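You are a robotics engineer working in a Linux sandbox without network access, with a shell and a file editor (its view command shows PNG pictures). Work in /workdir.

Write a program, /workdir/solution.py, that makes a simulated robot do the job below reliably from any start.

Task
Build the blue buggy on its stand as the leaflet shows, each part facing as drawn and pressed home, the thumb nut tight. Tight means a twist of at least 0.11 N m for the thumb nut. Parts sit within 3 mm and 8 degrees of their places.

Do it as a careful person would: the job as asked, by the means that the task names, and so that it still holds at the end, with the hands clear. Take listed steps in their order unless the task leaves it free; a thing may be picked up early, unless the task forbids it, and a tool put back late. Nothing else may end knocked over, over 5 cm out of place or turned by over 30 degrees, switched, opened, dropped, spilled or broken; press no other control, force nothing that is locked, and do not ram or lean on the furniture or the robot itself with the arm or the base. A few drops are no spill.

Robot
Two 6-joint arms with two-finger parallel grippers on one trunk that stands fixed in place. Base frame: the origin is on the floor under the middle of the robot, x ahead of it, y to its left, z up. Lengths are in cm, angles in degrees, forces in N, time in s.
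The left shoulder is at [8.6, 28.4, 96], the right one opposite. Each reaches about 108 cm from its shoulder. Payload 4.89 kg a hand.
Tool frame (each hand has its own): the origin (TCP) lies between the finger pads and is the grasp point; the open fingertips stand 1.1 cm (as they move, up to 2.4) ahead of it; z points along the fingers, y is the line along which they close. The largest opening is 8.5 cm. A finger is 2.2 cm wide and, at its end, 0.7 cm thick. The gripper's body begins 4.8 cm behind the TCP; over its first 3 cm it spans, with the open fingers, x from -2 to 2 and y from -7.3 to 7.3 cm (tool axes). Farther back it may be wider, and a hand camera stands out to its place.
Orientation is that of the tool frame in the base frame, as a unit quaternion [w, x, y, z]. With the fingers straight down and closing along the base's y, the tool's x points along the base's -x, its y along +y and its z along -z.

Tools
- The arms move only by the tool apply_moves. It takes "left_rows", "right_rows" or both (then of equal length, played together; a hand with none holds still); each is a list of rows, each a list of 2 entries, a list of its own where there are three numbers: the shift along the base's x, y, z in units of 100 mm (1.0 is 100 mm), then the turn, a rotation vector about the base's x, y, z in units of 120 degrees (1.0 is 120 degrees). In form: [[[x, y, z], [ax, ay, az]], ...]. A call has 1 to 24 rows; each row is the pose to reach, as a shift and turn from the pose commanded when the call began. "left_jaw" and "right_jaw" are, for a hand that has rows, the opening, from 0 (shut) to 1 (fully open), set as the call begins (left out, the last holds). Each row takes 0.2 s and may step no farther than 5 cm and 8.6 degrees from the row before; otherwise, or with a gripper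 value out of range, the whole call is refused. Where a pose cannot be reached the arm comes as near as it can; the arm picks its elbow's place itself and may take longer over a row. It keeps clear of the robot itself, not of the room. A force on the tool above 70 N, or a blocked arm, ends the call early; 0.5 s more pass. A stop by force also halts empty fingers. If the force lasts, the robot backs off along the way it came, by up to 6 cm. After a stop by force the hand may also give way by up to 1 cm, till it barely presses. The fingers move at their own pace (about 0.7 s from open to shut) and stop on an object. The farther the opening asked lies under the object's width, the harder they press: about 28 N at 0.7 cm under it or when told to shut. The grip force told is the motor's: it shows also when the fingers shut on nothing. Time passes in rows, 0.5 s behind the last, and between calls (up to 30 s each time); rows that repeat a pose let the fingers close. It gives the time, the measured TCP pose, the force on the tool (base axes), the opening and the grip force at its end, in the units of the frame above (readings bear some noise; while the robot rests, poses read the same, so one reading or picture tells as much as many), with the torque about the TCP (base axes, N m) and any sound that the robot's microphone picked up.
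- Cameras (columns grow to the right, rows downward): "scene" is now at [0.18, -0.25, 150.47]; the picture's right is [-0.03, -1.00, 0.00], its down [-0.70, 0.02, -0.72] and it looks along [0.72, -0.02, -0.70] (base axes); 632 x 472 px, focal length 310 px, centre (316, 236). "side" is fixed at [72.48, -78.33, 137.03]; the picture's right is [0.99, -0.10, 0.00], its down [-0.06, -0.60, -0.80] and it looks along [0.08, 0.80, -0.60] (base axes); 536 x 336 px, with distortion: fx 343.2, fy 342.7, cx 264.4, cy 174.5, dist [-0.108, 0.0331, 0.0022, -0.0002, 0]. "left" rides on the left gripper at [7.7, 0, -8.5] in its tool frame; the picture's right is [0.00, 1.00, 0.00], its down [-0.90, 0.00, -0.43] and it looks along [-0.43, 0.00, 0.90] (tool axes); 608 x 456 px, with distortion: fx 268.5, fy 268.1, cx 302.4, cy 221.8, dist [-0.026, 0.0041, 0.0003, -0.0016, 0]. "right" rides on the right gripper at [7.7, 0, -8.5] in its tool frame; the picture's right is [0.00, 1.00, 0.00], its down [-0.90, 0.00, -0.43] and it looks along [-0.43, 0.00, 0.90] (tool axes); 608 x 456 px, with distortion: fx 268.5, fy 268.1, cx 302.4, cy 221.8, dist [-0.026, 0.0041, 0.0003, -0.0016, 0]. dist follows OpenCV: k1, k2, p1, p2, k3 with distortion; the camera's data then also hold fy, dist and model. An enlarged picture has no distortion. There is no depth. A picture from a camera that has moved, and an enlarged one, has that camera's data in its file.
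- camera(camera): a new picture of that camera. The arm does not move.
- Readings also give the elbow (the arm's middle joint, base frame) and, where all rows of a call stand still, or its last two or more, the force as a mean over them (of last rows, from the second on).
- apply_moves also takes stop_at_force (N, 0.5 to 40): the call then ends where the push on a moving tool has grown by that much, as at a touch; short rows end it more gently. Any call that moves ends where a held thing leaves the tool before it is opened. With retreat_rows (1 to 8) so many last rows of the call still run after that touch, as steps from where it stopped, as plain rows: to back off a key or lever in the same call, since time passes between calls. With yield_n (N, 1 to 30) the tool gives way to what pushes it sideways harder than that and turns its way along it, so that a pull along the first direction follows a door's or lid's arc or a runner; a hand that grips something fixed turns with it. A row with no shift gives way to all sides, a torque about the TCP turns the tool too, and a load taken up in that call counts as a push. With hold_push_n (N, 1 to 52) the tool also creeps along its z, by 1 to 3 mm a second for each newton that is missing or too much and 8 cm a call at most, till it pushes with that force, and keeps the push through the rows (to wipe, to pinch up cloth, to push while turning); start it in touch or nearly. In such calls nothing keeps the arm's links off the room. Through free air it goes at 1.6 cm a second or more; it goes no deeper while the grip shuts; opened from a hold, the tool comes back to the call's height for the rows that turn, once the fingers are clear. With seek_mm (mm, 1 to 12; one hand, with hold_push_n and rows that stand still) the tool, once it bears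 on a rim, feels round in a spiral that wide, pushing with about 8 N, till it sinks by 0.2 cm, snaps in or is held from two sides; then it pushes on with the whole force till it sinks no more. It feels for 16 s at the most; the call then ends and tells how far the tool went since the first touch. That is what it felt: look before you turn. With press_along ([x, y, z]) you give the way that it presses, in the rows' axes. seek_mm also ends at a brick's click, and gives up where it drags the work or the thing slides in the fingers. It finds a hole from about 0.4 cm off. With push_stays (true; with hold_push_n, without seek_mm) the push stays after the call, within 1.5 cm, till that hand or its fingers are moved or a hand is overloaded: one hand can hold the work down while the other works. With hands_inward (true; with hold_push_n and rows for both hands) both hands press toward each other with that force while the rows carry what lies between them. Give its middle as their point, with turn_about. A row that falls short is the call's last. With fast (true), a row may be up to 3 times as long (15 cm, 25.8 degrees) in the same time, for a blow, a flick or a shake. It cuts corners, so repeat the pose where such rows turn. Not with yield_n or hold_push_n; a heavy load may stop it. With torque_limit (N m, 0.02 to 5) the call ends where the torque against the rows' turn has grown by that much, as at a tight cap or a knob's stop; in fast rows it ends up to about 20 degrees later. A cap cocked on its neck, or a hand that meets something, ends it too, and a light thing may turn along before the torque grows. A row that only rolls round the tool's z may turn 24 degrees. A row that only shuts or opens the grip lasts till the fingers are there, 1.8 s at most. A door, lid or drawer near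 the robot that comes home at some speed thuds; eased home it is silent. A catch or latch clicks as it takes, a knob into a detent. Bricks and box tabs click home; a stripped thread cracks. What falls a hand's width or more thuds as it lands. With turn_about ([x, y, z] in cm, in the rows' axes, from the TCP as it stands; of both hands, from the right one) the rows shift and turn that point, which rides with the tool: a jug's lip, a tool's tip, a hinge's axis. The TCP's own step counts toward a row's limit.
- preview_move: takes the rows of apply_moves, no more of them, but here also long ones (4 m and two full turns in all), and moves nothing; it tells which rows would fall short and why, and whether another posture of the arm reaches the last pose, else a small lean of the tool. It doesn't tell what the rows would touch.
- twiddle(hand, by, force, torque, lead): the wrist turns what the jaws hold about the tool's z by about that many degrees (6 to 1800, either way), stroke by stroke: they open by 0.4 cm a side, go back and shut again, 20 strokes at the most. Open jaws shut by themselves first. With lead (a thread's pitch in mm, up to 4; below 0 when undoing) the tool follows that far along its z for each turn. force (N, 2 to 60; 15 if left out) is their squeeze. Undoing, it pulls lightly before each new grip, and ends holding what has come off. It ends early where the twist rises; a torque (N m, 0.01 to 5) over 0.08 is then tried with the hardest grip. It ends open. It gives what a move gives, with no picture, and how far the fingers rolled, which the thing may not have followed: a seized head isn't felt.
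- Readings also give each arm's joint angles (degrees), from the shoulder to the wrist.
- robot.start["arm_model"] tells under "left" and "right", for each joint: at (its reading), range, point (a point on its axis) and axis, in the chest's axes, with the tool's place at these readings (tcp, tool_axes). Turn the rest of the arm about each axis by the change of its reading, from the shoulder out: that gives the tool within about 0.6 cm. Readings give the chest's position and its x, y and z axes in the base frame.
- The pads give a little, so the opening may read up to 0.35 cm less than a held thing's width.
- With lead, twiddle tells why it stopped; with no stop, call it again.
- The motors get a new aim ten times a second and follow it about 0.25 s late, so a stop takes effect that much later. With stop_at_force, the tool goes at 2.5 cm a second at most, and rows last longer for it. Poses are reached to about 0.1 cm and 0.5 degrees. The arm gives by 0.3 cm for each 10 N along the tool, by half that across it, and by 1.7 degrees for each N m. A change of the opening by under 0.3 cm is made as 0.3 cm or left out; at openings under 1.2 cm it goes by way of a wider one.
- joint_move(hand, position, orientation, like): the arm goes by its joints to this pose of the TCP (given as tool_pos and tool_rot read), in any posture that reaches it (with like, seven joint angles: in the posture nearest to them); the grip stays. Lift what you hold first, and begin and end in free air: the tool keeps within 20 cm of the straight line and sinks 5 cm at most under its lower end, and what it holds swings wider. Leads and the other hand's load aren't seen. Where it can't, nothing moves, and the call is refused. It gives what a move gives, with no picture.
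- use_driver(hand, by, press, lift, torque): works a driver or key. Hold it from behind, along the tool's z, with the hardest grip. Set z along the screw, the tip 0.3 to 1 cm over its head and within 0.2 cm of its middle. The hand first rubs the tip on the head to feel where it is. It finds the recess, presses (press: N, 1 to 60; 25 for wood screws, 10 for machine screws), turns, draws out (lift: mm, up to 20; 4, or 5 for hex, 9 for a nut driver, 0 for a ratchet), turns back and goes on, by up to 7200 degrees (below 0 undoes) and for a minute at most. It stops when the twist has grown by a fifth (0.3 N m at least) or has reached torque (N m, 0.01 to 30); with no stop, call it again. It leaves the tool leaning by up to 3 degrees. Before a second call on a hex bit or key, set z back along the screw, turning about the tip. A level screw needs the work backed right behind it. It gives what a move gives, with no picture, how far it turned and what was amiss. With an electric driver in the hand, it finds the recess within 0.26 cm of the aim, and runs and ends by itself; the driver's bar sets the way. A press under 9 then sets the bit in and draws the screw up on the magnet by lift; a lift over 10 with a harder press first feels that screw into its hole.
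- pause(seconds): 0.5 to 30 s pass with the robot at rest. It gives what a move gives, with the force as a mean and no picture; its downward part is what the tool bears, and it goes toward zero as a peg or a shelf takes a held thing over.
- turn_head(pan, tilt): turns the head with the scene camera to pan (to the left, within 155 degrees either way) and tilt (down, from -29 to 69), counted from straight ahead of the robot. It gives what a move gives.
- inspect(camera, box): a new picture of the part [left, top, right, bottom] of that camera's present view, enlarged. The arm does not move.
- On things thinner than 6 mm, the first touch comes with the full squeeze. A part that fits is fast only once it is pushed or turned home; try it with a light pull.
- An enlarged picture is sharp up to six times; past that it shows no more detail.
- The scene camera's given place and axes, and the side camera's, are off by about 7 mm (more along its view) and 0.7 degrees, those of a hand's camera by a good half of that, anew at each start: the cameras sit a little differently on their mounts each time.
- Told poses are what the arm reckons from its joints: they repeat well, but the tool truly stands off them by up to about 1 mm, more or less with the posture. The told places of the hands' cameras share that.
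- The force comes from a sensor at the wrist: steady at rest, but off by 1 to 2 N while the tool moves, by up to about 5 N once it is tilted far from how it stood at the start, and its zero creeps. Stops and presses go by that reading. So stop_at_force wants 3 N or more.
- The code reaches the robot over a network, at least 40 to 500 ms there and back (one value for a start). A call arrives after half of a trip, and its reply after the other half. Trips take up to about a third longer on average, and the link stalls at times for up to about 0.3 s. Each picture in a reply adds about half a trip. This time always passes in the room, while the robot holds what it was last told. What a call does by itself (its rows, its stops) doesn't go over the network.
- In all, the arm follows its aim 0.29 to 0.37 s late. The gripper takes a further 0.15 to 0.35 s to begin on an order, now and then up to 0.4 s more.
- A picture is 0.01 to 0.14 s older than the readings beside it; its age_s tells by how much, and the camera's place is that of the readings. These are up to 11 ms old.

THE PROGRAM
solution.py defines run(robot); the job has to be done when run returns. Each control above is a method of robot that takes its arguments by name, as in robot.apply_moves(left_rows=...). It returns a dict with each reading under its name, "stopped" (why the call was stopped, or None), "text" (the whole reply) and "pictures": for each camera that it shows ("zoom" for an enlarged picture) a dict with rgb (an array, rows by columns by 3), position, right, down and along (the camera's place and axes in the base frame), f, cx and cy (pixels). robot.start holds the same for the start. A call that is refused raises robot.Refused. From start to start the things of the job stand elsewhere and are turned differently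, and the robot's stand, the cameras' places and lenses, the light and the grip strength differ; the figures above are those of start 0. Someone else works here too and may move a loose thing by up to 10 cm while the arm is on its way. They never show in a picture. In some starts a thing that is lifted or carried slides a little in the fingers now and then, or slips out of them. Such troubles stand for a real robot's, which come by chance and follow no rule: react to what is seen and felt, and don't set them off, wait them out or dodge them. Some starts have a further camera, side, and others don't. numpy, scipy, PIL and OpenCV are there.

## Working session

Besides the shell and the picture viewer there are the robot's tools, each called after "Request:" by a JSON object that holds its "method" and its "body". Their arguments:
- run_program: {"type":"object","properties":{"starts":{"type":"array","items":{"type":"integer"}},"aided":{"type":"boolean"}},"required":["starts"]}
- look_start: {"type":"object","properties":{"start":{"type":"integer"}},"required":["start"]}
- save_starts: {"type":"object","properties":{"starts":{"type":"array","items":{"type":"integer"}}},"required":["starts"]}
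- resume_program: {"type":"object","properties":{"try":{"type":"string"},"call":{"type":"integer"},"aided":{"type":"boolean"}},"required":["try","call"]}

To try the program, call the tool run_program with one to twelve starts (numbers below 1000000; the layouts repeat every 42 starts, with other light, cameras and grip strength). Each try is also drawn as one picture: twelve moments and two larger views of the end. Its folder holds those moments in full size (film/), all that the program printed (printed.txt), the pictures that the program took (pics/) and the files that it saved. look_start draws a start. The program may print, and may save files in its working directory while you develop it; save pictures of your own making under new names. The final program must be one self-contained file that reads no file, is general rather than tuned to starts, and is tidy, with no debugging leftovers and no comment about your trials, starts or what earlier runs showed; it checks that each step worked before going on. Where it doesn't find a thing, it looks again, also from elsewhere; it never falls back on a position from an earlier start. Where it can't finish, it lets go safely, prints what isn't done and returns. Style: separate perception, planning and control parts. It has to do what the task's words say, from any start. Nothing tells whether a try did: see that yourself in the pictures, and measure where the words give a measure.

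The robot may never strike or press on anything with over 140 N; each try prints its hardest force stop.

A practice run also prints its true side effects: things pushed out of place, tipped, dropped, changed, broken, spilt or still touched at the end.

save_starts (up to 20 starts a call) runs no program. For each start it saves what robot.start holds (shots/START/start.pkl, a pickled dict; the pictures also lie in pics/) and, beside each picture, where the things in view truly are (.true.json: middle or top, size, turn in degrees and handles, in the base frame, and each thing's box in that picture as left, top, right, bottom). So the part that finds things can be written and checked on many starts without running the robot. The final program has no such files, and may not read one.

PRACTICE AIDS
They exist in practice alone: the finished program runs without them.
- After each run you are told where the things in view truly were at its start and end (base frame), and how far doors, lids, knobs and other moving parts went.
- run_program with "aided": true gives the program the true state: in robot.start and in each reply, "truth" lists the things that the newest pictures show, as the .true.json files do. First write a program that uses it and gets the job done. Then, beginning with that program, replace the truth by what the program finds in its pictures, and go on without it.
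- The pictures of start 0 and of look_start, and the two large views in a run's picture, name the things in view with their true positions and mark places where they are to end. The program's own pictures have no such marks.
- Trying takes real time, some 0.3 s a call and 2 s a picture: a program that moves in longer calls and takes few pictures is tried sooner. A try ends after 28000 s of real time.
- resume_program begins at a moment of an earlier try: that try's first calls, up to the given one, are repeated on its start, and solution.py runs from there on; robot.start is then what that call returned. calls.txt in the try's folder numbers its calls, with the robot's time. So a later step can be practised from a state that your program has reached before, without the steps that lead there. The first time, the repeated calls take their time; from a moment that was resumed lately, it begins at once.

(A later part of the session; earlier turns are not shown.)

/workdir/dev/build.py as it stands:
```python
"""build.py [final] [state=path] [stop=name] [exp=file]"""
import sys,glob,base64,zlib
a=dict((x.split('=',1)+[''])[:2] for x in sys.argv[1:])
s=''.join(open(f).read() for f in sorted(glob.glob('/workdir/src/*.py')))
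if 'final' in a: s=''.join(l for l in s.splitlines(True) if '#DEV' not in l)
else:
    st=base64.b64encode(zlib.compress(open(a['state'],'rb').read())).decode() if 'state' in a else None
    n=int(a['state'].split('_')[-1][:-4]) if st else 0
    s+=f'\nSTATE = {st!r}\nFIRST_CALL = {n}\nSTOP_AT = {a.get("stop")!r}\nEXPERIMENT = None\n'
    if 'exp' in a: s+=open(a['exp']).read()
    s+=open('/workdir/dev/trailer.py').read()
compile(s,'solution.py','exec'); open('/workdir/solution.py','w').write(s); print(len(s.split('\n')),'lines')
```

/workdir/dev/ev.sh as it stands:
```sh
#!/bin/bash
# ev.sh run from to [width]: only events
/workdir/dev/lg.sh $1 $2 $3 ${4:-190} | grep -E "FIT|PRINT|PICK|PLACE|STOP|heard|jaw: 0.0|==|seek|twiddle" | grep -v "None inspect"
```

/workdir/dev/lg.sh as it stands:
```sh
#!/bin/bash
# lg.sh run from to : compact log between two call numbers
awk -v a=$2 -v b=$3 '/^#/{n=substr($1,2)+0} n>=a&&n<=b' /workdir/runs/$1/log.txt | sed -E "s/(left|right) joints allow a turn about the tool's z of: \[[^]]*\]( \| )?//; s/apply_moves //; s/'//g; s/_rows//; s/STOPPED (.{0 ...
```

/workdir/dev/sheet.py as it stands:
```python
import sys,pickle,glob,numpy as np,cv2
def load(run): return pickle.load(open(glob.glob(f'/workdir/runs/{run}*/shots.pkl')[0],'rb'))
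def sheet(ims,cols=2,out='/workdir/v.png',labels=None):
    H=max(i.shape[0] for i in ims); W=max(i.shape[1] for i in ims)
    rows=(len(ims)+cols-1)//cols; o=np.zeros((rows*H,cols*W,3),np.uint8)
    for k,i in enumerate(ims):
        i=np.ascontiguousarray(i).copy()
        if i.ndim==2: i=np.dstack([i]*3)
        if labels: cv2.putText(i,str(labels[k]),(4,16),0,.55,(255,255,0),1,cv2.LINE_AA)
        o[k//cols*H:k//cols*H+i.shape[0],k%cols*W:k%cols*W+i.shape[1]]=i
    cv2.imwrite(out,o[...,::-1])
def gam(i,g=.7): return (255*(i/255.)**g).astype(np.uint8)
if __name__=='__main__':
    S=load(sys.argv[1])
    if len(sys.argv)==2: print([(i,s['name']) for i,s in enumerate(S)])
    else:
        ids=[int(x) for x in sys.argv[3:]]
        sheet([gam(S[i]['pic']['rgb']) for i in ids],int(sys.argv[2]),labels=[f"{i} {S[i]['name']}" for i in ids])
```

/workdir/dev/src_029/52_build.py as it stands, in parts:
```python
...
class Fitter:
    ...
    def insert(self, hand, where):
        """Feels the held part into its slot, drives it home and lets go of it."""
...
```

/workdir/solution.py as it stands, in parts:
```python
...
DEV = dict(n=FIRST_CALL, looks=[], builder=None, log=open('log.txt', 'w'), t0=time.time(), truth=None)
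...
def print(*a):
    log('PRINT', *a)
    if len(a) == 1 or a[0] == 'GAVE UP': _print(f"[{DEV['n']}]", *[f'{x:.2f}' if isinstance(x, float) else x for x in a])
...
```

```bash
cd /workdir; grep -h "MISFIT.*motor" runs/031_start73/log.txt | cut -c1-150; grep -h "twiddle" runs/031_start73/log.txt | sed -E 's/.*STOPPED//' | cut -c1-250; echo; dev/ev.sh 031_start156 515 600 170; echo; dev/ev.sh 031_start77 486 512 170;  dev/ev.sh 031_start77 216 240 170
```

```text
   MISFIT right motor [-0.05  0.02  0.2 ] [ 0.02 -0.01 -0.05 -0.09 -0.18 -0.03]
   MISFIT right motor [-0.    0.04  0.77] [ 0.02 -0.04 -0.01 -0.74 -0.11 -0.16]
   MISFIT left motor [0.01 0.06 0.29] [ 0.04 -0.03  0.01 -0.14  0.1   0.23]
   MISFIT left motor [0.14 0.05 3.45] [ 0.04  0.01  0.02 -0.72  3.37 -0.13]
   MISFIT motor clamp [0.07 0.07 0.11] [-0.04  0.06  0.07  0.02 -0.08  0.06]
   MISFIT motor clamp [-0.09  0.04  1.47] [-0.02  0.04 -0.09  0.22 -1.43  0.24]
#199 455.5 twiddle {'hand': 'right', 'by': 1800, 'force': 20, 'torque': 0.17, 'lead': 0.8} -> [82.19, -4.93, 85.24] F[-0.8, 0.8, -0.1] gap 3.54  fingers rolled: 950.0 | strokes: 6
#200 519.3 twiddle {'hand': 'right', 'by': 1800, 'force': 20, 'torque': 0.17, 'lead': 0.8} -> [82.24, -4.9, 85.05] F[-0.6, 0.6, -0.4] gap 3.54  fingers rolled: 900.0 | strokes: 6
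 the twist at the wrist rose to the torque asked for fingers rolled: 479.0 | strokes: 5

   FIT track_chassis chassis [514, 517] e0.73 p0.77 n222 [78.41 -9.98 80.48] up [-0.  0.  1.] [ 0.12  0.05 -0.06  0.16  0.13  0.12]
   FIT _check lamp [514, 517] e0.78 p0.71 n379 [ 69.83 -13.76  80.27] up [0.   0.01 1.  ] [ 0.06  0.11 -0.    0.46 -0.03 -0.98]
   FIT _check lamp [514, 517] e0.78 p0.72 n379 [ 69.83 -13.76  80.27] up [0.   0.01 1.  ] [-0.01 -0.01 -0.    0.62 -0.32 -1.08]
   MISFIT right lamp [-0.    0.01  1.29] [-0.01 -0.01 -0.    0.63 -0.32 -1.08]
===== install left lamp from call 517 real 2456
   PICK left lamp left cost 31.5 hold 3.5 w 1.73 open 2.3 tilt 49 at [ 0.04  2.2  -1.31]
   FIT pick lamp [522] e0.82 p0.39 n250 [71.48 -2.06 74.71] up [-0.01  0.98  0.19] [ 0.03 -0.05  0.01  0.29 -0.26  0.53]
#524 1202.6 {left: 6, stop_at_force: 5} -> [72.37, -1.37, 77.2] F[0.0, -0.8, 1.3] gap 2.37 STOPPED stopped in row 6 (left hand): force
PRINT left lamp: the fingers met something on their way down
== locate left lamp
   FIT find_near lamp [527, 530] e0.69 p0.54 n642 [71.47 -2.05 74.65] up [0.01 0.98 0.2 ] [-0.    0.01 -0.05 -0.84 -0.44  0.69]
   PICK left lamp right cost 33.3 hold 7.5 w 2.87 open 3.5 tilt 38 at [-0.86  2.26 -0.21]
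   FIT pick lamp [534] e0.78 p0.48 n365 [71.52 -1.95 74.59] up [0.   0.98 0.2 ] [ 0.05  0.1  -0.08  0.06  0.16 -0.16]
#537 1227.1 {right: 1, right_jaw: 0.0} -> [70.95, -1.22, 76.95] F[-1.7, 0.9, -0.6] gap 2.16  
PRINT left lamp: the fingers shut on something of another width
== locate left lamp
   FIT find_near lamp [541, 544] e0.73 p0.46 n611 [71.89 -1.89 74.59] up [-0.    0.98  0.2 ] [ 0.34  0.12 -0.01  0.41  0.13 -7.09]
   PICK left lamp left cost 33.0 hold 7.3 w 2.87 open 3.5 tilt 45 at [-1.14  2.12 -0.23]
   FIT pick lamp [550] e0.81 p0.69 n244 [71.82 -1.98 74.68] up [-0.    0.98  0.19] [-0.08 -0.09 -0.    0.15  0.02  0.16]
#553 1255.1 {left: 1, left_jaw: 0.0} -> [71.22, -1.0, 76.9] F[2.1, 0.6, 1.8] gap 2.16  
PRINT left lamp: the fingers shut on something of another width
== locate left lamp
   FIT find_near lamp [557, 560] e0.68 p0.47 n582 [72.26 -2.06 74.71] up [-0.    0.98  0.21] [  0.39   0.06   0.04  -0.31   0.58 -13.85]
   PICK left lamp right cost 31.1 hold 6.6 w 2.87 open 4.4 tilt 37 at [-0.74  2.1  -0.24]
   FIT pick lamp [564] e0.79 p0.49 n365 [72.35 -1.97 74.6 ] up [0.   0.98 0.2 ] [ 0.09  0.09 -0.11 -0.17 -0.23 -0.09]
#567 1282.4 {right: 1, right_jaw: 0.0} -> [72.15, -1.27, 76.72] F[-1.1, 1.4, -0.8] gap 2.83  
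   FIT find_in_hand lamp [569] e0.79 p0.44 n303 [72.51 -1.95 78.22] up [0.   0.98 0.19] [ 0.11 -0.04  0.12  0.11 -0.4  -0.23]
   PLACE slot=False [75.92 24.37 74.8 ] up [0.   0.98 0.19] tilt 37
   FIT find_in_hand lamp [573] e0.79 p0.24 n303 [75.83 25.   76.72] up [0.   0.98 0.19] [ 0.02  0.   -0.01  0.13  0.05 -0.03]
== locate left lamp
   FIT find_near lamp [580, 583] e0.66 p0.57 n665 [75.82 25.   74.69] up [0.01 0.98 0.21] [ 0.01 -0.    0.01 -0.95 -0.72 -0.2 ]
   PICK left lamp left cost 8.0 hold 0.7 w 1.73 open 3.2 tilt 55 at [0.04 1.3  1.56]
   FIT pick lamp [585] e0.84 p0.24 n214 [75.83 24.99 74.69] up [0.01 0.98 0.21] [ 0.02 -0.01  0.    0.06  0.2   0.51]
#588 1321.8 {left: 1, left_jaw: 0.0} -> [76.29, 23.27, 76.38] F[-2.3, -1.7, -1.3] gap 1.72  
   FIT find_in_hand lamp [590] e0.76 p0.15 n161 [75.79 24.93 78.16] up [0.01 0.98 0.21] [ 0.04  0.    0.02  0.1  -0.13 -0.46]
   PLACE slot=True [69.72 -6.19 80.95] up [0. 0. 1.] tilt 23
   FIT find_in_hand lamp [594] e0.77 p0.15 n179 [69.77 -6.2  82.19] up [-0.  0.  1.] [ 0.03  0.01  0.01  0.09  0.16 -0.04]
   FIT find_in_hand lamp [595] e0.76 p0.13 n179 [69.78 -6.19 82.21] up [-0.01  0.    1.  ] [ 0.    0.01 -0.    0.07  0.2  -0.02]
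   FIT _line_up chassis [595] e0.82 p0.77 n129 [ 78.39 -10.09  80.58] up [0. 0. 1.] [ 0.1  -0.07  0.04  0.01 -0.   -0.01]
#597 1335.3 {left: 10, stop_at_force: 4} -> [69.83, -4.99, 83.12] F[1.0, -0.9, 1.6] gap 1.72 STOPPED stopped in row 8 (left hand): force
PRINT left lamp left 0.59
#598 1337.4 {left: 7, stop_at_force: 8} -> [69.84, -4.97, 82.93] F[1.2, 0.0, 0.1] gap 1.72 STOPPED stopped in row 7 (left hand): force
PRINT left lamp left after push 0.40
#599 1341.4 {stop_at_force: 12, left: 24} -> [69.82, -4.97, 82.86] F[0.6, 0.4, 2.9] gap 1.72 STOPPED stopped in row 17 (left hand): force
PRINT left lamp force 12 False left 0.33
#600 1346.2 {stop_at_force: 16, left: 24} -> [69.84, -4.96, 82.43] F[0.4, 0.2, 3.3] gap 1.72 STOPPED stopped in row 21 (left hand): force
PRINT left lamp force 16 True left -0.10

   FIT track_chassis chassis [487, 489] e0.75 p0.50 n406 [78.36 -5.07 80.49] up [0. 0. 1.] [ 0.07  0.   -0.    0.   -0.01 -0.01]
   FIT _check receiver [487, 489] e0.81 p0.51 n471 [78.83 -5.03 80.37] up [0.01 0.01 1.  ] [ 0.01 -0.01 -0.    1.15 -0.28  0.59]
   FIT _check receiver [487, 489] e0.81 p0.51 n471 [78.83 -5.03 80.37] up [0.01 0.01 1.  ] [-0.03  0.04  0.01  0.77 -0.61  0.06]
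   MISFIT receiver [0.01 0.05 0.98] [-0.03  0.04  0.01  0.75 -0.63  0.04]
===== install distance sensor from call 489 real 2462
   PICK distance sensor left cost 22.7 hold 0.4 w 4.50 open 6.0 tilt 4 at [1.52 0.   0.1 ]
   FIT pick sensor [493] e0.13 p0.01 n400 [75.55 13.83 75.34] up [ 0.98 -0.    0.19] [ 0.01  0.    0.01 -0.05  0.01  0.12]
PRINT distance sensor: it doesnt show where it was
== locate distance sensor
   FIT find_near sensor [495, 498] e0.46 p0.64 n703 [73.08 11.8  75.17] up [ 0.98 -0.08 -0.18] [ -3.28  -1.84  -0.33 -31.61  12.71 173.45]
   PICK distance sensor left cost 23.8 hold 2.3 w 4.50 open 6.0 tilt 6 at [ 1.8   0.   -0.84]
   FIT pick sensor [501] e0.42 p0.67 n383 [73.11 11.78 75.2 ] up [ 0.98 -0.08 -0.18] [ 0.04 -0.02  0.03  0.19  0.36  0.21]
PRINT distance sensor: it doesnt show where it was
== locate distance sensor
   FIT find_near sensor [503, 506] e0.75 p0.64 n781 [72.08 12.04 75.29] up [ 1.   -0.01 -0.  ] [  -0.09    0.02    0.2    14.7    -9.97 -178.6 ]
   PICK distance sensor left cost 23.2 hold 0.8 w 4.50 open 6.0 tilt 23 at [1.52 0.   1.28]
   FIT pick sensor [509] e0.87 p0.77 n400 [72.1  12.06 75.29] up [ 1.   -0.   -0.01] [ 0.03  0.02 -0.01 -0.    0.18 -0.03]
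#512 1291.4 {left: 1, left_jaw: 0.0} -> [73.8, 11.7, 77.25] F[0.6, -1.0, -0.4] gap 4.48  
   FIT track_chassis chassis [213, 216] e0.65 p0.50 n784 [78.32 -5.14 80.54] up [-0.01  0.    1.  ] [ 0.02 -0.06  0.04  0.17  0.31  0.43]
   FIT _check nut [213, 216] e0.75 p0.73 n388 [82.2  -5.1  82.42] up [ 0.01 -0.01  1.  ] [-0.01 -0.02 -0.47 -0.19 -0.38 -0.44]
   FIT _check nut [213, 216] e0.75 p0.73 n388 [82.2  -5.1  82.42] up [ 0.   -0.01  1.  ] [-0.03  0.01  0.   -0.51 -0.51 -0.31]
   MISFIT thumb nut [0.01 0.03 0.86] [-0.03  0.01  0.01 -0.59 -0.62 -0.  ]
   PICK right lamp right cost 26.2 hold 6.7 w 2.87 open 4.4 tilt 7 at [ 0.08 -2.19 -0.22]
   FIT pick lamp [219] e0.74 p0.27 n350 [ 81.46 -16.12  75.23] up [ 0.   -0.98  0.21] [ 0.01 -0.03 -0.   -0.37 -0.17  0.27]
#222 633.4 {right: 1, right_jaw: 0.0} -> [81.43, -16.11, 77.71] F[-1.3, 0.6, 6.4] gap 2.16  
PRINT right lamp: the fingers shut on something of another width
== locate right lamp
   FIT find_near lamp [226, 229] e0.78 p0.46 n637 [ 81.37 -16.32  75.2 ] up [ 0.   -0.98  0.19] [-0.1  -0.2  -0.04 -0.63  0.25  0.54]
   PICK right lamp right cost 28.3 hold 6.7 w 2.87 open 4.4 tilt 8 at [ 0.08 -2.19 -0.22]
   FIT pick lamp [232] e0.80 p0.18 n258 [ 81.35 -16.35  75.22] up [-0.   -0.98  0.19] [-0.01 -0.03 -0.01  0.08  0.17 -0.01]
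#235 659.8 {right: 1, right_jaw: 0.0} -> [81.36, -16.39, 77.45] F[-0.6, 0.1, 0.9] gap 2.8  
   FIT find_in_hand lamp [237] e0.79 p0.07 n224 [ 81.3  -16.42  78.71] up [-0.   -0.98  0.2 ] [ 0.03 -0.04 -0.03  0.08 -0.02  0.09]
   PLACE slot=False [ 76.03 -39.58  74.75] up [ 0.   -0.98  0.19] tilt 8
```

View /workdir/runs/031_start73/film.png

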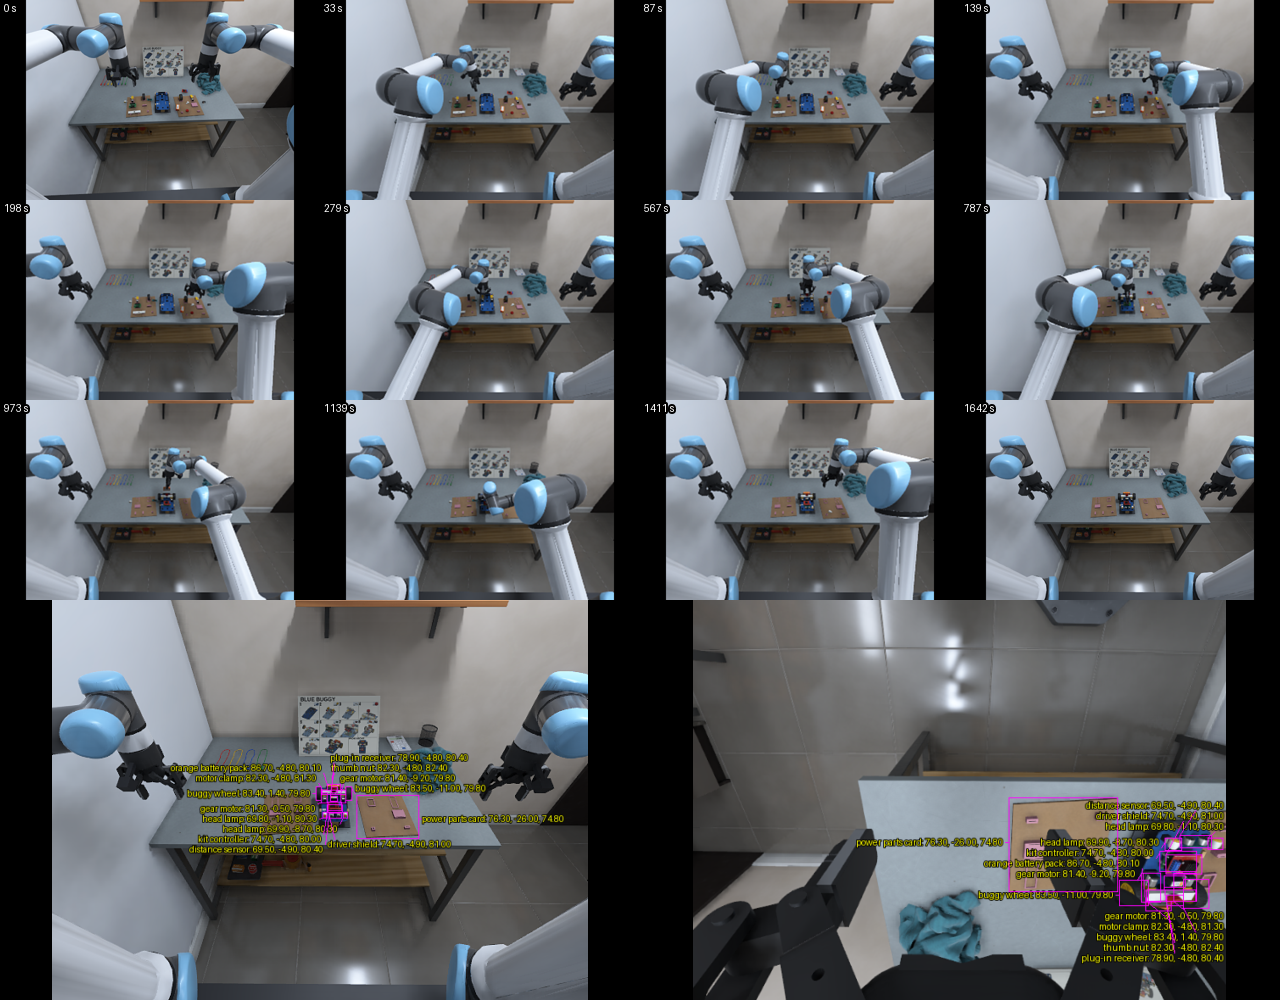

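```bash
cd /workdir; python3 dev/build.py final; awk 'length>100' solution.py; grep -c "DEV" solution.py; grep -n "#" solution.py | grep -v "# ====" | cut -c1-140; python3 -c "import solution; print('ok')"; rm -rf dev/src_032; cp -r src dev/src_032; cp solution.py dev/final_032.py
```

```text
2933 lines
0
21:# Geometry
292:# The kit: what its parts look like, how they can be held, and where they belong
294:# Each part is drawn as it sits on the buggy: x to the rear, y to the robot's left, z up.
296:# Hue, chroma and log brightness against the bare table, and the spread of each.
665:# The gripper, in the tool frame.
710:# Perception
1434:# Planning
2082:# Control
2330:# The job
2654:    SUNK_BESIDE = -0.25  # A part that sinks so far past home with no snap is beside its socket.
2655:    MET_EARLY = 0.25  # A touch so far before the socket's rim is with something else.
2685:                # One picture tells least along its line of sight, so the socket is sought there.
ok
```

Request:
{"method": "run_program", "body": {"starts": [40,41,1005,2017,3031,4044,5057,6070,7083,8094,9117,10133]}}

```text
start 40: the program ran to its end; ended at 1680 s after 692 calls; force stops 0; side effects: none; picture: runs/032_start40/film.png
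truly, at the start (base frame, cm): gear motor middle [86.8, 24.2, 75.7], turned 174.0 degrees; gear motor middle [85.9, -25.9, 75.7], turned 4.0 degrees; motor clamp middle [71.6, 22.0, 75.8], turned -91.0 degrees; buggy wheel middle [86.7, 13.8, 77.4], turned 4.0 degrees; head lamp middle [68.5, 9.6, 75.3], turned -59.0 degrees; buggy wheel middle [86.0, -15.5, 77.4], turned 4.0 degrees; head lamp middle [84.3, -19.2, 75.3], turned -17.0 degrees; thumb nut middle [73.3, -19.4, 75.3], turned 29.0 degrees; orange battery pack middle [67.6, -18.9, 75.5], turned 7.0 degrees; kit controller middle [79.1, 23.5, 76.2], turned -91.0 degrees; driver shield middle [70.3, -34.5, 75.1], turned 2.0 degrees; distance sensor middle [76.3, 12.6, 75.4], turned 103.0 degrees; plug-in receiver middle [90.7, -32.9, 74.7], turned 11.0 degrees; chassis parts card middle [79.8, 18.4, 75.1], turned -91.0 degrees; power parts card middle [79.0, -20.0, 74.8], turned -90.0 degrees; buggy chassis middle [78.3, 0.0, 79.8], turned -90.0 degrees
truly, at the end (base frame, cm): gear motor middle [81.2, 4.2, 79.8], turned 100.0 degrees; gear motor middle [81.3, -4.5, 79.8], turned 80.0 degrees; motor clamp middle [82.2, -0.1, 81.3], turned -90.0 degrees; buggy wheel middle [83.3, 6.1, 79.8], turned -180.0 degrees; head lamp middle [69.8, 3.7, 80.3], turned -90.0 degrees; buggy wheel middle [83.4, -6.3, 79.8], turned 178.0 degrees; head lamp middle [69.8, -3.9, 80.3], turned -88.0 degrees; thumb nut middle [82.2, -0.1, 82.5], turned -71.0 degrees; orange battery pack middle [86.6, -0.1, 80.1], turned -90.0 degrees; kit controller middle [74.6, 0.0, 80.0], turned -90.0 degrees; driver shield middle [74.6, -0.1, 81.0], turned -90.0 degrees; distance sensor middle [69.4, -0.1, 80.4], turned -90.0 degrees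; plug-in receiver middle [78.8, -0.1, 80.4], turned -91.0 degrees
controller: the fingers can't get at it
controller: the fingers can't get at it
The buggy is built.

start 41: the program ran to its end; ended at 1595 s after 650 calls; force stops 0; side effects: none; picture: runs/032_start41/film.png
truly, at the start (base frame, cm): gear motor middle [84.5, 24.7, 75.7], turned 174.0 degrees; gear motor middle [85.9, -25.9, 75.7], turned 1.0 degrees; motor clamp middle [69.4, 22.6, 75.8], turned -91.0 degrees; buggy wheel middle [84.4, 14.3, 77.4], turned 4.0 degrees; head lamp middle [66.8, 14.2, 75.3], turned 162.0 degrees; buggy wheel middle [86.0, -15.5, 77.4], turned 4.0 degrees; head lamp middle [93.4, -19.3, 74.7], turned 6.0 degrees; thumb nut middle [82.1, -11.3, 75.3], turned 0.0 degrees; orange battery pack middle [68.4, -11.8, 75.5], turned 34.0 degrees; kit controller middle [76.8, 24.1, 76.2], turned -91.0 degrees; driver shield middle [83.4, -35.3, 75.1], turned 33.0 degrees; distance sensor middle [77.1, 16.5, 75.6], turned 109.0 degrees; plug-in receiver middle [67.6, -24.0, 75.3], turned -17.0 degrees; chassis parts card middle [77.5, 19.0, 75.1], turned -91.0 degrees; buggy chassis middle [78.3, 0.0, 79.8], turned -90.0 degrees; power parts card middle [79.0, -20.0, 74.8], turned -90.0 degrees
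truly, at the end (base frame, cm): gear motor middle [81.2, 4.3, 79.8], turned 101.0 degrees; gear motor middle [81.1, -4.4, 79.8], turned 80.0 degrees; motor clamp middle [82.2, 0.0, 81.3], turned -90.0 degrees; buggy wheel middle [83.3, 6.2, 79.8], turned -180.0 degrees; head lamp middle [69.7, 3.7, 80.3], turned -90.0 degrees; buggy wheel middle [83.2, -6.3, 79.8], turned 0.0 degrees; head lamp middle [69.7, -3.9, 80.3], turned -88.0 degrees; thumb nut middle [82.2, 0.0, 82.5], turned -125.0 degrees; orange battery pack middle [86.6, 0.0, 80.1], turned -90.0 degrees; kit controller middle [74.6, 0.1, 80.0], turned -89.0 degrees; driver shield middle [74.6, 0.0, 81.0], turned -90.0 degrees; distance sensor middle [69.3, -0.1, 80.4], turned -90.0 degrees; plug-in receiver middle [78.8, 0.0, 80.4], turned -89.0 degrees
The buggy is built.

start 1005: the program ran to its end; ended at 1260 s after 599 calls; force stops 0; side effects: none; picture: runs/032_start1005/film.png
truly, at the start (base frame, cm): gear motor middle [92.5, 34.5, 75.7], turned 172.0 degrees; gear motor middle [90.9, -15.9, 75.7], turned 2.0 degrees; motor clamp middle [77.3, 32.9, 75.8], turned -93.0 degrees; buggy wheel middle [92.0, 24.1, 77.4], turned 1.0 degrees; head lamp middle [72.9, 32.6, 74.8], turned 135.0 degrees; buggy wheel middle [91.0, -5.5, 77.4], turned 4.0 degrees; head lamp middle [71.3, -1.5, 74.8], turned -170.0 degrees; thumb nut middle [91.2, -10.0, 75.3], turned 158.0 degrees; orange battery pack middle [81.7, -2.1, 75.5], turned -81.0 degrees; kit controller middle [84.7, 34.1, 76.2], turned -93.0 degrees; driver shield middle [87.5, -24.5, 75.1], turned -35.0 degrees; distance sensor middle [85.8, 21.3, 75.3], turned -153.0 degrees; plug-in receiver middle [97.6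, -21.2, 74.7], turned -13.0 degrees; chassis parts card middle [85.2, 29.0, 75.1], turned -93.0 degrees; buggy chassis middle [83.3, 10.0, 79.8], turned -90.0 degrees; build stand middle [84.0, 10.0, 76.5], turned -90.0 degrees
truly, at the end (base frame, cm): gear motor middle [86.1, 14.4, 79.8], turned 101.0 degrees; gear motor middle [86.2, 5.6, 79.8], turned 80.0 degrees; motor clamp middle [87.2, 10.0, 81.3], turned -90.0 degrees; buggy wheel middle [88.2, 16.2, 79.8], turned 174.0 degrees; head lamp middle [74.7, 13.8, 80.3], turned -89.0 degrees; buggy wheel middle [88.3, 3.8, 79.8], turned 39.0 degrees; head lamp middle [74.7, 6.2, 80.3], turned -89.0 degrees; thumb nut middle [87.2, 10.0, 82.5], turned 112.0 degrees; orange battery pack middle [91.6, 10.0, 80.1], turned -90.0 degrees; kit controller middle [79.6, 10.1, 80.0], turned -90.0 degrees; driver shield middle [79.6, 10.0, 81.0], turned -90.0 degrees; distance sensor middle [74.3, 10.0, 80.4], turned -90.0 degrees; plug-in receiver middle [83.8, 10.0, 80.4], turned -90.0 degrees
The buggy is built.

start 2017: the program ran to its end; ended at 1543 s after 632 calls; force stops 0; side effects: none; picture: runs/032_start2017/film.png
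truly, at the start (base frame, cm): gear motor middle [85.9, 25.9, 75.7], turned 175.0 degrees; gear motor middle [86.3, -25.7, 75.7], turned 3.0 degrees; motor clamp middle [70.8, 23.5, 75.8], turned -90.0 degrees; buggy wheel middle [86.0, 15.5, 77.4], turned 5.0 degrees; head lamp middle [91.3, 12.0, 74.8], turned 20.0 degrees; buggy wheel middle [86.2, -15.3, 77.4], turned 5.0 degrees; head lamp middle [65.5, -13.3, 74.7], turned 108.0 degrees; thumb nut middle [79.7, -19.5, 75.3], turned 127.0 degrees; orange battery pack middle [76.2, -13.3, 75.5], turned 159.0 degrees; kit controller middle [78.2, 25.1, 76.2], turned -90.0 degrees; driver shield middle [77.3, -31.9, 75.1], turned -100.0 degrees; distance sensor middle [75.6, 13.7, 75.5], turned -82.0 degrees; plug-in receiver middle [87.9, -33.5, 74.7], turned 8.0 degrees; chassis parts card middle [79.0, 20.0, 75.1], turned -90.0 degrees; power parts card middle [79.3, -19.9, 74.8], turned -89.0 degrees; buggy chassis middle [78.3, 0.0, 79.8], turned -90.0 degrees
truly, at the end (base frame, cm): gear motor middle [81.3, 4.4, 79.8], turned 100.0 degrees; gear motor middle [81.2, -4.4, 79.8], turned 79.0 degrees; motor clamp middle [82.2, 0.0, 81.3], turned -90.0 degrees; buggy wheel middle [83.4, 6.2, 79.8], turned 180.0 degrees; head lamp middle [69.8, 3.8, 80.3], turned -90.0 degrees; buggy wheel middle [83.3, -6.3, 79.8], turned 4.0 degrees; head lamp middle [69.7, -3.8, 80.3], turned -90.0 degrees; thumb nut middle [82.2, -0.1, 82.5], turned -82.0 degrees; orange battery pack middle [86.6, -0.1, 80.1], turned -91.0 degrees; kit controller middle [74.6, 0.1, 80.0], turned -90.0 degrees; driver shield middle [74.6, 0.0, 81.0], turned -90.0 degrees; distance sensor middle [69.4, 0.0, 80.4], turned -90.0 degrees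; plug-in receiver middle [78.8, -0.1, 80.4], turned -91.0 degrees
The buggy is built.

start 3031: the program ran to its end; ended at 1386 s after 625 calls; force stops 0; side effects: none; picture: runs/032_start3031/film.png
truly, at the start (base frame, cm): gear motor middle [83.9, 25.3, 75.7], turned 177.0 degrees; gear motor middle [85.9, -25.9, 75.7], turned 3.0 degrees; motor clamp middle [68.9, 22.4, 75.8], turned -88.0 degrees; buggy wheel middle [84.3, 14.9, 77.4], turned 6.0 degrees; head lamp middle [70.9, 11.1, 75.3], turned 43.0 degrees; buggy wheel middle [86.0, -15.5, 77.4], turned 4.0 degrees; head lamp middle [66.4, -17.4, 74.7], turned -152.0 degrees; thumb nut middle [74.4, -8.1, 75.1], turned -3.0 degrees; orange battery pack middle [78.5, -15.2, 76.0], turned -90.0 degrees; kit controller middle [76.2, 24.2, 76.2], turned -88.0 degrees; driver shield middle [75.1, -34.8, 75.1], turned -172.0 degrees; distance sensor middle [85.0, 9.8, 75.3], turned 163.0 degrees; plug-in receiver middle [92.0, -25.3, 74.7], turned 55.0 degrees; chassis parts card middle [77.2, 19.2, 75.1], turned -88.0 degrees; power parts card middle [79.0, -20.0, 74.8], turned -90.0 degrees; buggy chassis middle [78.3, 0.0, 79.8], turned -90.0 degrees
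truly, at the end (base frame, cm): gear motor middle [81.3, 4.4, 79.8], turned 100.0 degrees; gear motor middle [81.2, -4.4, 79.8], turned 79.0 degrees; motor clamp middle [82.2, 0.0, 81.3], turned -90.0 degrees; buggy wheel middle [83.4, 6.2, 79.8], turned 180.0 degrees; head lamp middle [69.8, 3.9, 80.3], turned -90.0 degrees; buggy wheel middle [83.3, -6.2, 79.8], turned 0.0 degrees; head lamp middle [69.7, -3.7, 80.3], turned -90.0 degrees; thumb nut middle [82.2, 0.0, 82.5], turned 38.0 degrees; orange battery pack middle [86.6, -0.1, 80.1], turned -91.0 degrees; kit controller middle [74.6, 0.1, 80.0], turned -90.0 degrees; driver shield middle [74.6, 0.0, 81.0], turned -91.0 degrees; distance sensor middle [69.3, 0.1, 80.4], turned -91.0 degrees; plug-in receiver middle [78.8, 0.0, 80.4], turned -91.0 degrees
battery pack: it has slipped out of the fingers
The buggy is built.

start 4044: the program ran to its end; ended at 1513 s after 640 calls; force stops 0; side effects: none; picture: runs/032_start4044/film.png
truly, at the start (base frame, cm): gear motor middle [86.6, 26.6, 75.7], turned 175.0 degrees; gear motor middle [85.9, -25.9, 75.7], turned 5.0 degrees; motor clamp middle [71.5, 24.2, 75.8], turned -90.0 degrees; buggy wheel middle [86.7, 16.2, 77.4], turned 4.0 degrees; head lamp middle [88.3, 11.4, 75.3], turned 153.0 degrees; buggy wheel middle [86.0, -15.5, 77.4], turned 5.0 degrees; head lamp middle [86.3, -19.4, 75.3], turned 73.0 degrees; thumb nut middle [78.0, -9.2, 74.8], turned 167.0 degrees; orange battery pack middle [76.2, -19.5, 75.5], turned 115.0 degrees; kit controller middle [78.9, 25.8, 76.2], turned -90.0 degrees; driver shield middle [76.6, -32.1, 75.3], turned 136.0 degrees; distance sensor middle [76.0, 13.0, 75.6], turned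 41.0 degrees; plug-in receiver middle [66.9, -32.3, 74.7], turned 105.0 degrees; chassis parts card middle [79.7, 20.7, 75.1], turned -90.0 degrees; buggy chassis middle [78.3, 0.0, 79.8], turned -90.0 degrees; power parts card middle [79.0, -20.0, 74.8], turned -90.0 degrees
truly, at the end (base frame, cm): gear motor middle [81.2, 4.3, 79.8], turned 100.0 degrees; gear motor middle [81.2, -4.4, 79.8], turned 79.0 degrees; motor clamp middle [82.2, -0.1, 81.3], turned -91.0 degrees; buggy wheel middle [83.3, 6.1, 79.8], turned 179.0 degrees; head lamp middle [69.8, 3.9, 80.3], turned -90.0 degrees; buggy wheel middle [83.3, -6.2, 79.8], turned 0.0 degrees; head lamp middle [69.7, -3.7, 80.4], turned -90.0 degrees; thumb nut middle [82.2, 0.0, 82.5], turned -63.0 degrees; orange battery pack middle [86.6, -0.1, 80.1], turned -90.0 degrees; kit controller middle [74.6, 0.1, 80.0], turned -91.0 degrees; driver shield middle [74.6, 0.0, 81.0], turned -90.0 degrees; distance sensor middle [69.4, 0.1, 80.4], turned -90.0 degrees; plug-in receiver middle [78.8, 0.0, 80.4], turned -90.0 degrees
left lamp: the fingers met something on their way down
The buggy is built.

start 5057: the program ran to its end; ended at 1335 s after 626 calls; force stops 0; side effects: none; picture: runs/032_start5057/film.png
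truly, at the start (base frame, cm): gear motor middle [84.4, 36.8, 75.7], turned -179.0 degrees; gear motor middle [85.9, -15.9, 75.7], turned 4.0 degrees; motor clamp middle [69.7, 33.0, 75.8], turned -84.0 degrees; buggy wheel middle [85.6, 26.5, 77.4], turned 10.0 degrees; head lamp middle [71.5, 40.5, 74.7], turned 6.0 degrees; buggy wheel middle [86.0, -5.5, 77.4], turned 4.0 degrees; head lamp middle [83.1, -11.0, 75.3], turned -96.0 degrees; thumb nut middle [66.0, 0.4, 74.7], turned 173.0 degrees; orange battery pack middle [76.5, -8.3, 75.5], turned -90.0 degrees; kit controller middle [76.9, 35.3, 76.2], turned -84.0 degrees; driver shield middle [95.1, -19.4, 75.1], turned -156.0 degrees; distance sensor middle [79.1, 22.8, 75.3], turned -142.0 degrees; plug-in receiver middle [73.2, -14.7, 75.3], turned -136.0 degrees; chassis parts card middle [78.2, 30.3, 75.1], turned -84.0 degrees; buggy chassis middle [78.3, 10.0, 79.8], turned -90.0 degrees; build stand middle [79.0, 10.0, 76.5], turned -90.0 degrees
truly, at the end (base frame, cm): gear motor middle [81.4, 14.3, 79.8], turned 100.0 degrees; gear motor middle [81.4, 5.6, 79.8], turned 80.0 degrees; motor clamp middle [82.3, 10.0, 81.3], turned -90.0 degrees; buggy wheel middle [83.5, 16.2, 79.8], turned 180.0 degrees; head lamp middle [69.9, 13.8, 80.3], turned -90.0 degrees; buggy wheel middle [83.5, 3.7, 79.8], turned 0.0 degrees; head lamp middle [69.9, 6.2, 80.3], turned -89.0 degrees; thumb nut middle [82.3, 10.0, 82.5], turned 115.0 degrees; orange battery pack middle [86.7, 10.0, 80.1], turned -90.0 degrees; kit controller middle [74.7, 10.1, 80.0], turned -90.0 degrees; driver shield middle [74.7, 10.0, 81.0], turned -90.0 degrees; distance sensor middle [69.5, 9.9, 80.4], turned -90.0 degrees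; plug-in receiver middle [78.9, 10.0, 80.4], turned -89.0 degrees; chassis parts card middle [78.2, 30.3, 75.1], turned -84.0 degrees
left lamp: it has shifted in the fingers
The buggy is built.

start 6070: the program ran to its end; ended at 1288 s after 608 calls; force stops 0; side effects: none; picture: runs/032_start6070/film.png
truly, at the start (base frame, cm): gear motor middle [90.9, 20.9, 75.7], turned 174.0 degrees; gear motor middle [90.9, -30.9, 75.7], turned 2.0 degrees; motor clamp middle [75.8, 18.5, 75.8], turned -90.0 degrees; buggy wheel middle [91.0, 10.5, 77.4], turned 5.0 degrees; head lamp middle [96.8, 20.1, 74.7], turned 89.0 degrees; buggy wheel middle [91.0, -20.5, 77.4], turned 4.0 degrees; head lamp middle [71.5, -16.7, 74.8], turned 153.0 degrees; thumb nut middle [84.9, -22.9, 75.3], turned -40.0 degrees; orange battery pack middle [90.8, -16.1, 75.5], turned 12.0 degrees; kit controller middle [83.2, 20.1, 76.2], turned -90.0 degrees; driver shield middle [83.2, -30.2, 76.1], turned -90.0 degrees; distance sensor middle [87.9, 4.2, 74.7], turned 11.0 degrees; plug-in receiver middle [97.1, -37.4, 74.7], turned 140.0 degrees; power parts card middle [84.0, -25.0, 74.8], turned -90.0 degrees; buggy chassis middle [83.3, -5.0, 79.8], turned -90.0 degrees
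truly, at the end (base frame, cm): gear motor middle [86.3, -0.7, 79.8], turned 100.0 degrees; gear motor middle [86.3, -9.4, 79.8], turned 80.0 degrees; motor clamp middle [87.3, -5.1, 81.3], turned -90.0 degrees; buggy wheel middle [88.5, 1.1, 79.8], turned 180.0 degrees; head lamp middle [74.9, -1.2, 80.3], turned -89.0 degrees; buggy wheel middle [88.4, -11.3, 79.8], turned 0.0 degrees; head lamp middle [74.8, -8.8, 80.3], turned -90.0 degrees; thumb nut middle [87.3, -5.0, 82.5], turned 172.0 degrees; orange battery pack middle [91.7, -5.1, 80.1], turned -91.0 degrees; kit controller middle [79.7, -4.9, 80.0], turned -90.0 degrees; driver shield middle [79.7, -5.0, 81.0], turned -90.0 degrees; distance sensor middle [74.5, -5.0, 80.4], turned -91.0 degrees; plug-in receiver middle [83.9, -5.0, 80.4], turned -90.0 degrees
left lamp: it has slipped out of the fingers
The buggy is built.

start 7083: the program ran to its end; ended at 1271 s after 601 calls; force stops 0; side effects: none; picture: runs/032_start7083/film.png
truly, at the start (base frame, cm): gear motor middle [83.0, 24.6, 75.7], turned 178.0 degrees; gear motor middle [85.8, -26.0, 75.7], turned 3.0 degrees; motor clamp middle [68.0, 21.5, 75.8], turned -87.0 degrees; buggy wheel middle [83.5, 14.2, 77.4], turned 7.0 degrees; head lamp middle [65.9, 9.2, 75.3], turned -167.0 degrees; buggy wheel middle [86.0, -15.6, 77.4], turned 4.0 degrees; head lamp middle [70.2, -20.6, 75.3], turned -84.0 degrees; thumb nut middle [74.4, -18.1, 75.3], turned 174.0 degrees; orange battery pack middle [78.5, -15.2, 76.0], turned -91.0 degrees; kit controller middle [75.3, 23.5, 76.2], turned -87.0 degrees; driver shield middle [95.5, -25.3, 75.1], turned 138.0 degrees; distance sensor middle [75.3, 11.7, 75.7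], turned 7.0 degrees; plug-in receiver middle [72.0, -28.7, 75.3], turned 44.0 degrees; chassis parts card middle [76.4, 18.4, 75.1], turned -87.0 degrees; buggy chassis middle [78.3, 0.0, 79.8], turned -90.0 degrees; power parts card middle [79.0, -20.0, 74.8], turned -91.0 degrees
truly, at the end (base frame, cm): gear motor middle [81.3, 4.6, 79.8], turned 100.0 degrees; gear motor middle [81.3, -4.2, 79.8], turned 79.0 degrees; motor clamp middle [82.3, 0.1, 81.3], turned -90.0 degrees; buggy wheel middle [83.4, 6.4, 79.8], turned 180.0 degrees; head lamp middle [69.9, 3.9, 80.3], turned -90.0 degrees; buggy wheel middle [83.4, -6.1, 79.8], turned 0.0 degrees; head lamp middle [69.8, -3.7, 80.3], turned -90.0 degrees; thumb nut middle [82.3, 0.1, 82.5], turned -57.0 degrees; orange battery pack middle [86.7, 0.1, 80.1], turned -91.0 degrees; kit controller middle [74.7, 0.2, 80.0], turned -90.0 degrees; driver shield middle [74.7, 0.1, 81.0], turned -90.0 degrees; distance sensor middle [69.5, 0.1, 80.4], turned -89.0 degrees; plug-in receiver middle [78.9, 0.1, 80.4], turned -89.0 degrees
battery pack: it doesn't show in the fingers
The buggy is built.

start 8094: the program ran to its end; ended at 1244 s after 601 calls; force stops 0; side effects: none; picture: runs/032_start8094/film.png
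truly, at the start (base frame, cm): gear motor middle [85.7, 16.5, 75.7], turned 177.0 degrees; gear motor middle [85.9, -35.9, 75.7], turned 5.0 degrees; motor clamp middle [70.7, 13.5, 75.8], turned -88.0 degrees; buggy wheel middle [86.3, 6.1, 77.4], turned 7.0 degrees; head lamp middle [71.5, -2.0, 74.7], turned -140.0 degrees; buggy wheel middle [86.0, -25.5, 77.4], turned 5.0 degrees; head lamp middle [89.7, -19.1, 74.8], turned 53.0 degrees; thumb nut middle [87.9, -30.3, 75.3], turned -102.0 degrees; orange battery pack middle [73.8, -31.5, 75.5], turned 82.0 degrees; kit controller middle [78.1, 15.4, 76.2], turned -88.0 degrees; driver shield middle [76.4, -45.0, 75.1], turned 169.0 degrees; distance sensor middle [80.1, 4.4, 75.5], turned -132.0 degrees; plug-in receiver middle [85.1, -45.1, 74.7], turned -71.0 degrees; power parts card middle [79.0, -30.0, 74.8], turned -90.0 degrees; chassis parts card middle [79.1, 10.3, 75.1], turned -88.0 degrees; buggy chassis middle [78.3, -10.0, 79.8], turned -90.0 degrees
truly, at the end (base frame, cm): gear motor middle [81.3, -5.7, 79.8], turned 100.0 degrees; gear motor middle [81.3, -14.4, 79.8], turned 80.0 degrees; motor clamp middle [82.3, -10.1, 81.3], turned -90.0 degrees; buggy wheel middle [83.4, -3.9, 79.8], turned 180.0 degrees; head lamp middle [69.8, -6.3, 80.3], turned -90.0 degrees; buggy wheel middle [83.4, -16.3, 79.8], turned 0.0 degrees; head lamp middle [69.8, -13.9, 80.3], turned -90.0 degrees; thumb nut middle [82.3, -10.1, 82.5], turned 175.0 degrees; orange battery pack middle [86.7, -10.1, 80.1], turned -90.0 degrees; kit controller middle [74.7, -10.0, 80.0], turned -90.0 degrees; driver shield middle [74.7, -10.1, 81.0], turned -90.0 degrees; distance sensor middle [69.4, -10.1, 80.4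], turned -88.0 degrees; plug-in receiver middle [78.9, -10.1, 80.4], turned -89.0 degrees; power parts card middle [79.0, -30.0, 74.8], turned -90.0 degrees
battery pack: it has slipped out of the fingers
The buggy is built.

start 9117: the program ran to its end; ended at 1399 s after 583 calls; force stops 0; side effects: none; picture: runs/032_start9117/film.png
truly, at the start (base frame, cm): gear motor middle [85.2, 20.3, 75.7], turned 171.0 degrees; gear motor middle [85.9, -30.9, 75.7], turned 4.0 degrees; motor clamp middle [70.0, 18.9, 75.8], turned -94.0 degrees; buggy wheel middle [84.7, 9.9, 77.4], turned 1.0 degrees; head lamp middle [64.4, 17.2, 74.7], turned 138.0 degrees; buggy wheel middle [86.0, -20.5, 77.4], turned 4.0 degrees; head lamp middle [68.8, -20.5, 75.3], turned -179.0 degrees; thumb nut middle [91.2, -14.9, 74.8], turned 151.0 degrees; orange battery pack middle [80.7, -24.7, 75.5], turned -88.0 degrees; kit controller middle [77.5, 20.0, 76.2], turned -94.0 degrees; driver shield middle [70.5, -37.2, 75.1], turned -114.0 degrees; distance sensor middle [76.4, 10.5, 76.6], turned -94.0 degrees; plug-in receiver middle [91.2, -37.6, 74.7], turned -124.0 degrees; power parts card middle [79.0, -25.0, 74.8], turned -90.0 degrees; chassis parts card middle [78.0, 14.9, 75.1], turned -94.0 degrees; buggy chassis middle [78.3, -5.0, 79.8], turned -90.0 degrees
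truly, at the end (base frame, cm): gear motor middle [81.4, -0.7, 79.8], turned 127.0 degrees; gear motor middle [81.3, -9.4, 79.8], turned 51.0 degrees; motor clamp middle [82.3, -5.1, 81.3], turned -91.0 degrees; buggy wheel middle [83.5, 1.1, 79.8], turned 180.0 degrees; head lamp middle [69.9, -1.2, 80.3], turned -90.0 degrees; buggy wheel middle [83.4, -11.3, 79.8], turned 62.0 degrees; head lamp middle [69.8, -8.8, 80.3], turned -90.0 degrees; thumb nut middle [82.3, -5.1, 82.4], turned -158.0 degrees; orange battery pack middle [86.7, -5.1, 80.1], turned -90.0 degrees; kit controller middle [74.7, -4.9, 80.0], turned -90.0 degrees; driver shield middle [74.7, -5.0, 81.0], turned -90.0 degrees; distance sensor middle [69.5, -5.0, 80.4], turned -91.0 degrees; plug-in receiver middle [78.9, -5.0, 80.4], turned -91.0 degrees
battery pack: the fingers shut on something of another width
The buggy is built.

start 10133: the program ran to its end; ended at 1411 s after 677 calls; force stops 0; side effects: none; picture: runs/032_start10133/film.png
truly, at the start (base frame, cm): gear motor middle [88.4, 31.3, 75.7], turned 169.0 degrees; gear motor middle [90.9, -20.9, 75.7], turned 2.0 degrees; motor clamp middle [73.1, 30.5, 75.8], turned -96.0 degrees; buggy wheel middle [87.4, 20.9, 77.4], turned -1.0 degrees; head lamp middle [73.7, 19.3, 75.3], turned 60.0 degrees; buggy wheel middle [91.0, -10.5, 77.4], turned 4.0 degrees; head lamp middle [73.9, -3.1, 74.7], turned 86.0 degrees; thumb nut middle [94.4, -14.4, 75.3], turned 96.0 degrees; orange battery pack middle [93.9, -4.6, 75.5], turned 168.0 degrees; kit controller middle [80.6, 31.3, 76.2], turned -96.0 degrees; driver shield middle [73.9, -26.4, 75.1], turned 82.0 degrees; distance sensor middle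 [87.7, 26.0, 75.3], turned -152.0 degrees; plug-in receiver middle [92.3, -27.0, 74.7], turned -171.0 degrees; power parts card middle [84.0, -15.0, 74.8], turned -90.0 degrees
truly, at the end (base frame, cm): gear motor middle [86.3, 9.4, 79.8], turned 100.0 degrees; gear motor middle [86.3, 0.6, 79.8], turned 80.0 degrees; motor clamp middle [87.3, 5.0, 81.3], turned -90.0 degrees; buggy wheel middle [88.4, 11.2, 79.8], turned 180.0 degrees; head lamp middle [74.8, 8.9, 80.3], turned -90.0 degrees; buggy wheel middle [88.4, -1.2, 79.8], turned 0.0 degrees; head lamp middle [74.8, 1.2, 80.3], turned -90.0 degrees; thumb nut middle [87.3, 5.0, 82.5], turned -153.0 degrees; orange battery pack middle [91.7, 5.0, 80.1], turned -90.0 degrees; kit controller middle [79.7, 5.1, 80.0], turned -90.0 degrees; driver shield middle [79.7, 5.1, 81.0], turned -90.0 degrees; distance sensor middle [74.4, 5.0, 80.4], turned -90.0 degrees; plug-in receiver middle [83.9, 5.0, 80.4], turned -90.0 degrees
The buggy is built.
```

```bash
cd /workdir; cat > dev/pz.py <<'E'
import sys,glob,os; sys.path.insert(0,'/workdir/dev')
from sheet import *
import cv2, numpy as np
from PIL import Image
d=f'/workdir/runs/{sys.argv[1]}/pics'; fs=sorted(glob.glob(d+'/*_zoom.png'),key=lambda f:int(os.path.basename(f).split('_')[0]))
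a,b,cols=int(sys.argv[2]),int(sys.argv[3]),int(sys.argv[4]); sel=list(range(len(fs)))[a:b or None]
w=1400//cols
sheet([cv2.resize(gam(np.array(Image.open(fs[i]).convert('RGB'))),(w,w*3//4),interpolation=cv2.INTER_AREA) for i in sel],cols,labels=[str(i) for i in sel]); print(len(fs))
E
python3 dev/pz.py 032_start40 68 110 7; cp v.png v1.png; python3 dev/pz.py 032_start40 -16 0 4; cp v.png v2.png;  python3 dev/pz.py 032_start9117 -16 0 4; cp v.png v3.png
```

```text
185
185
161
```

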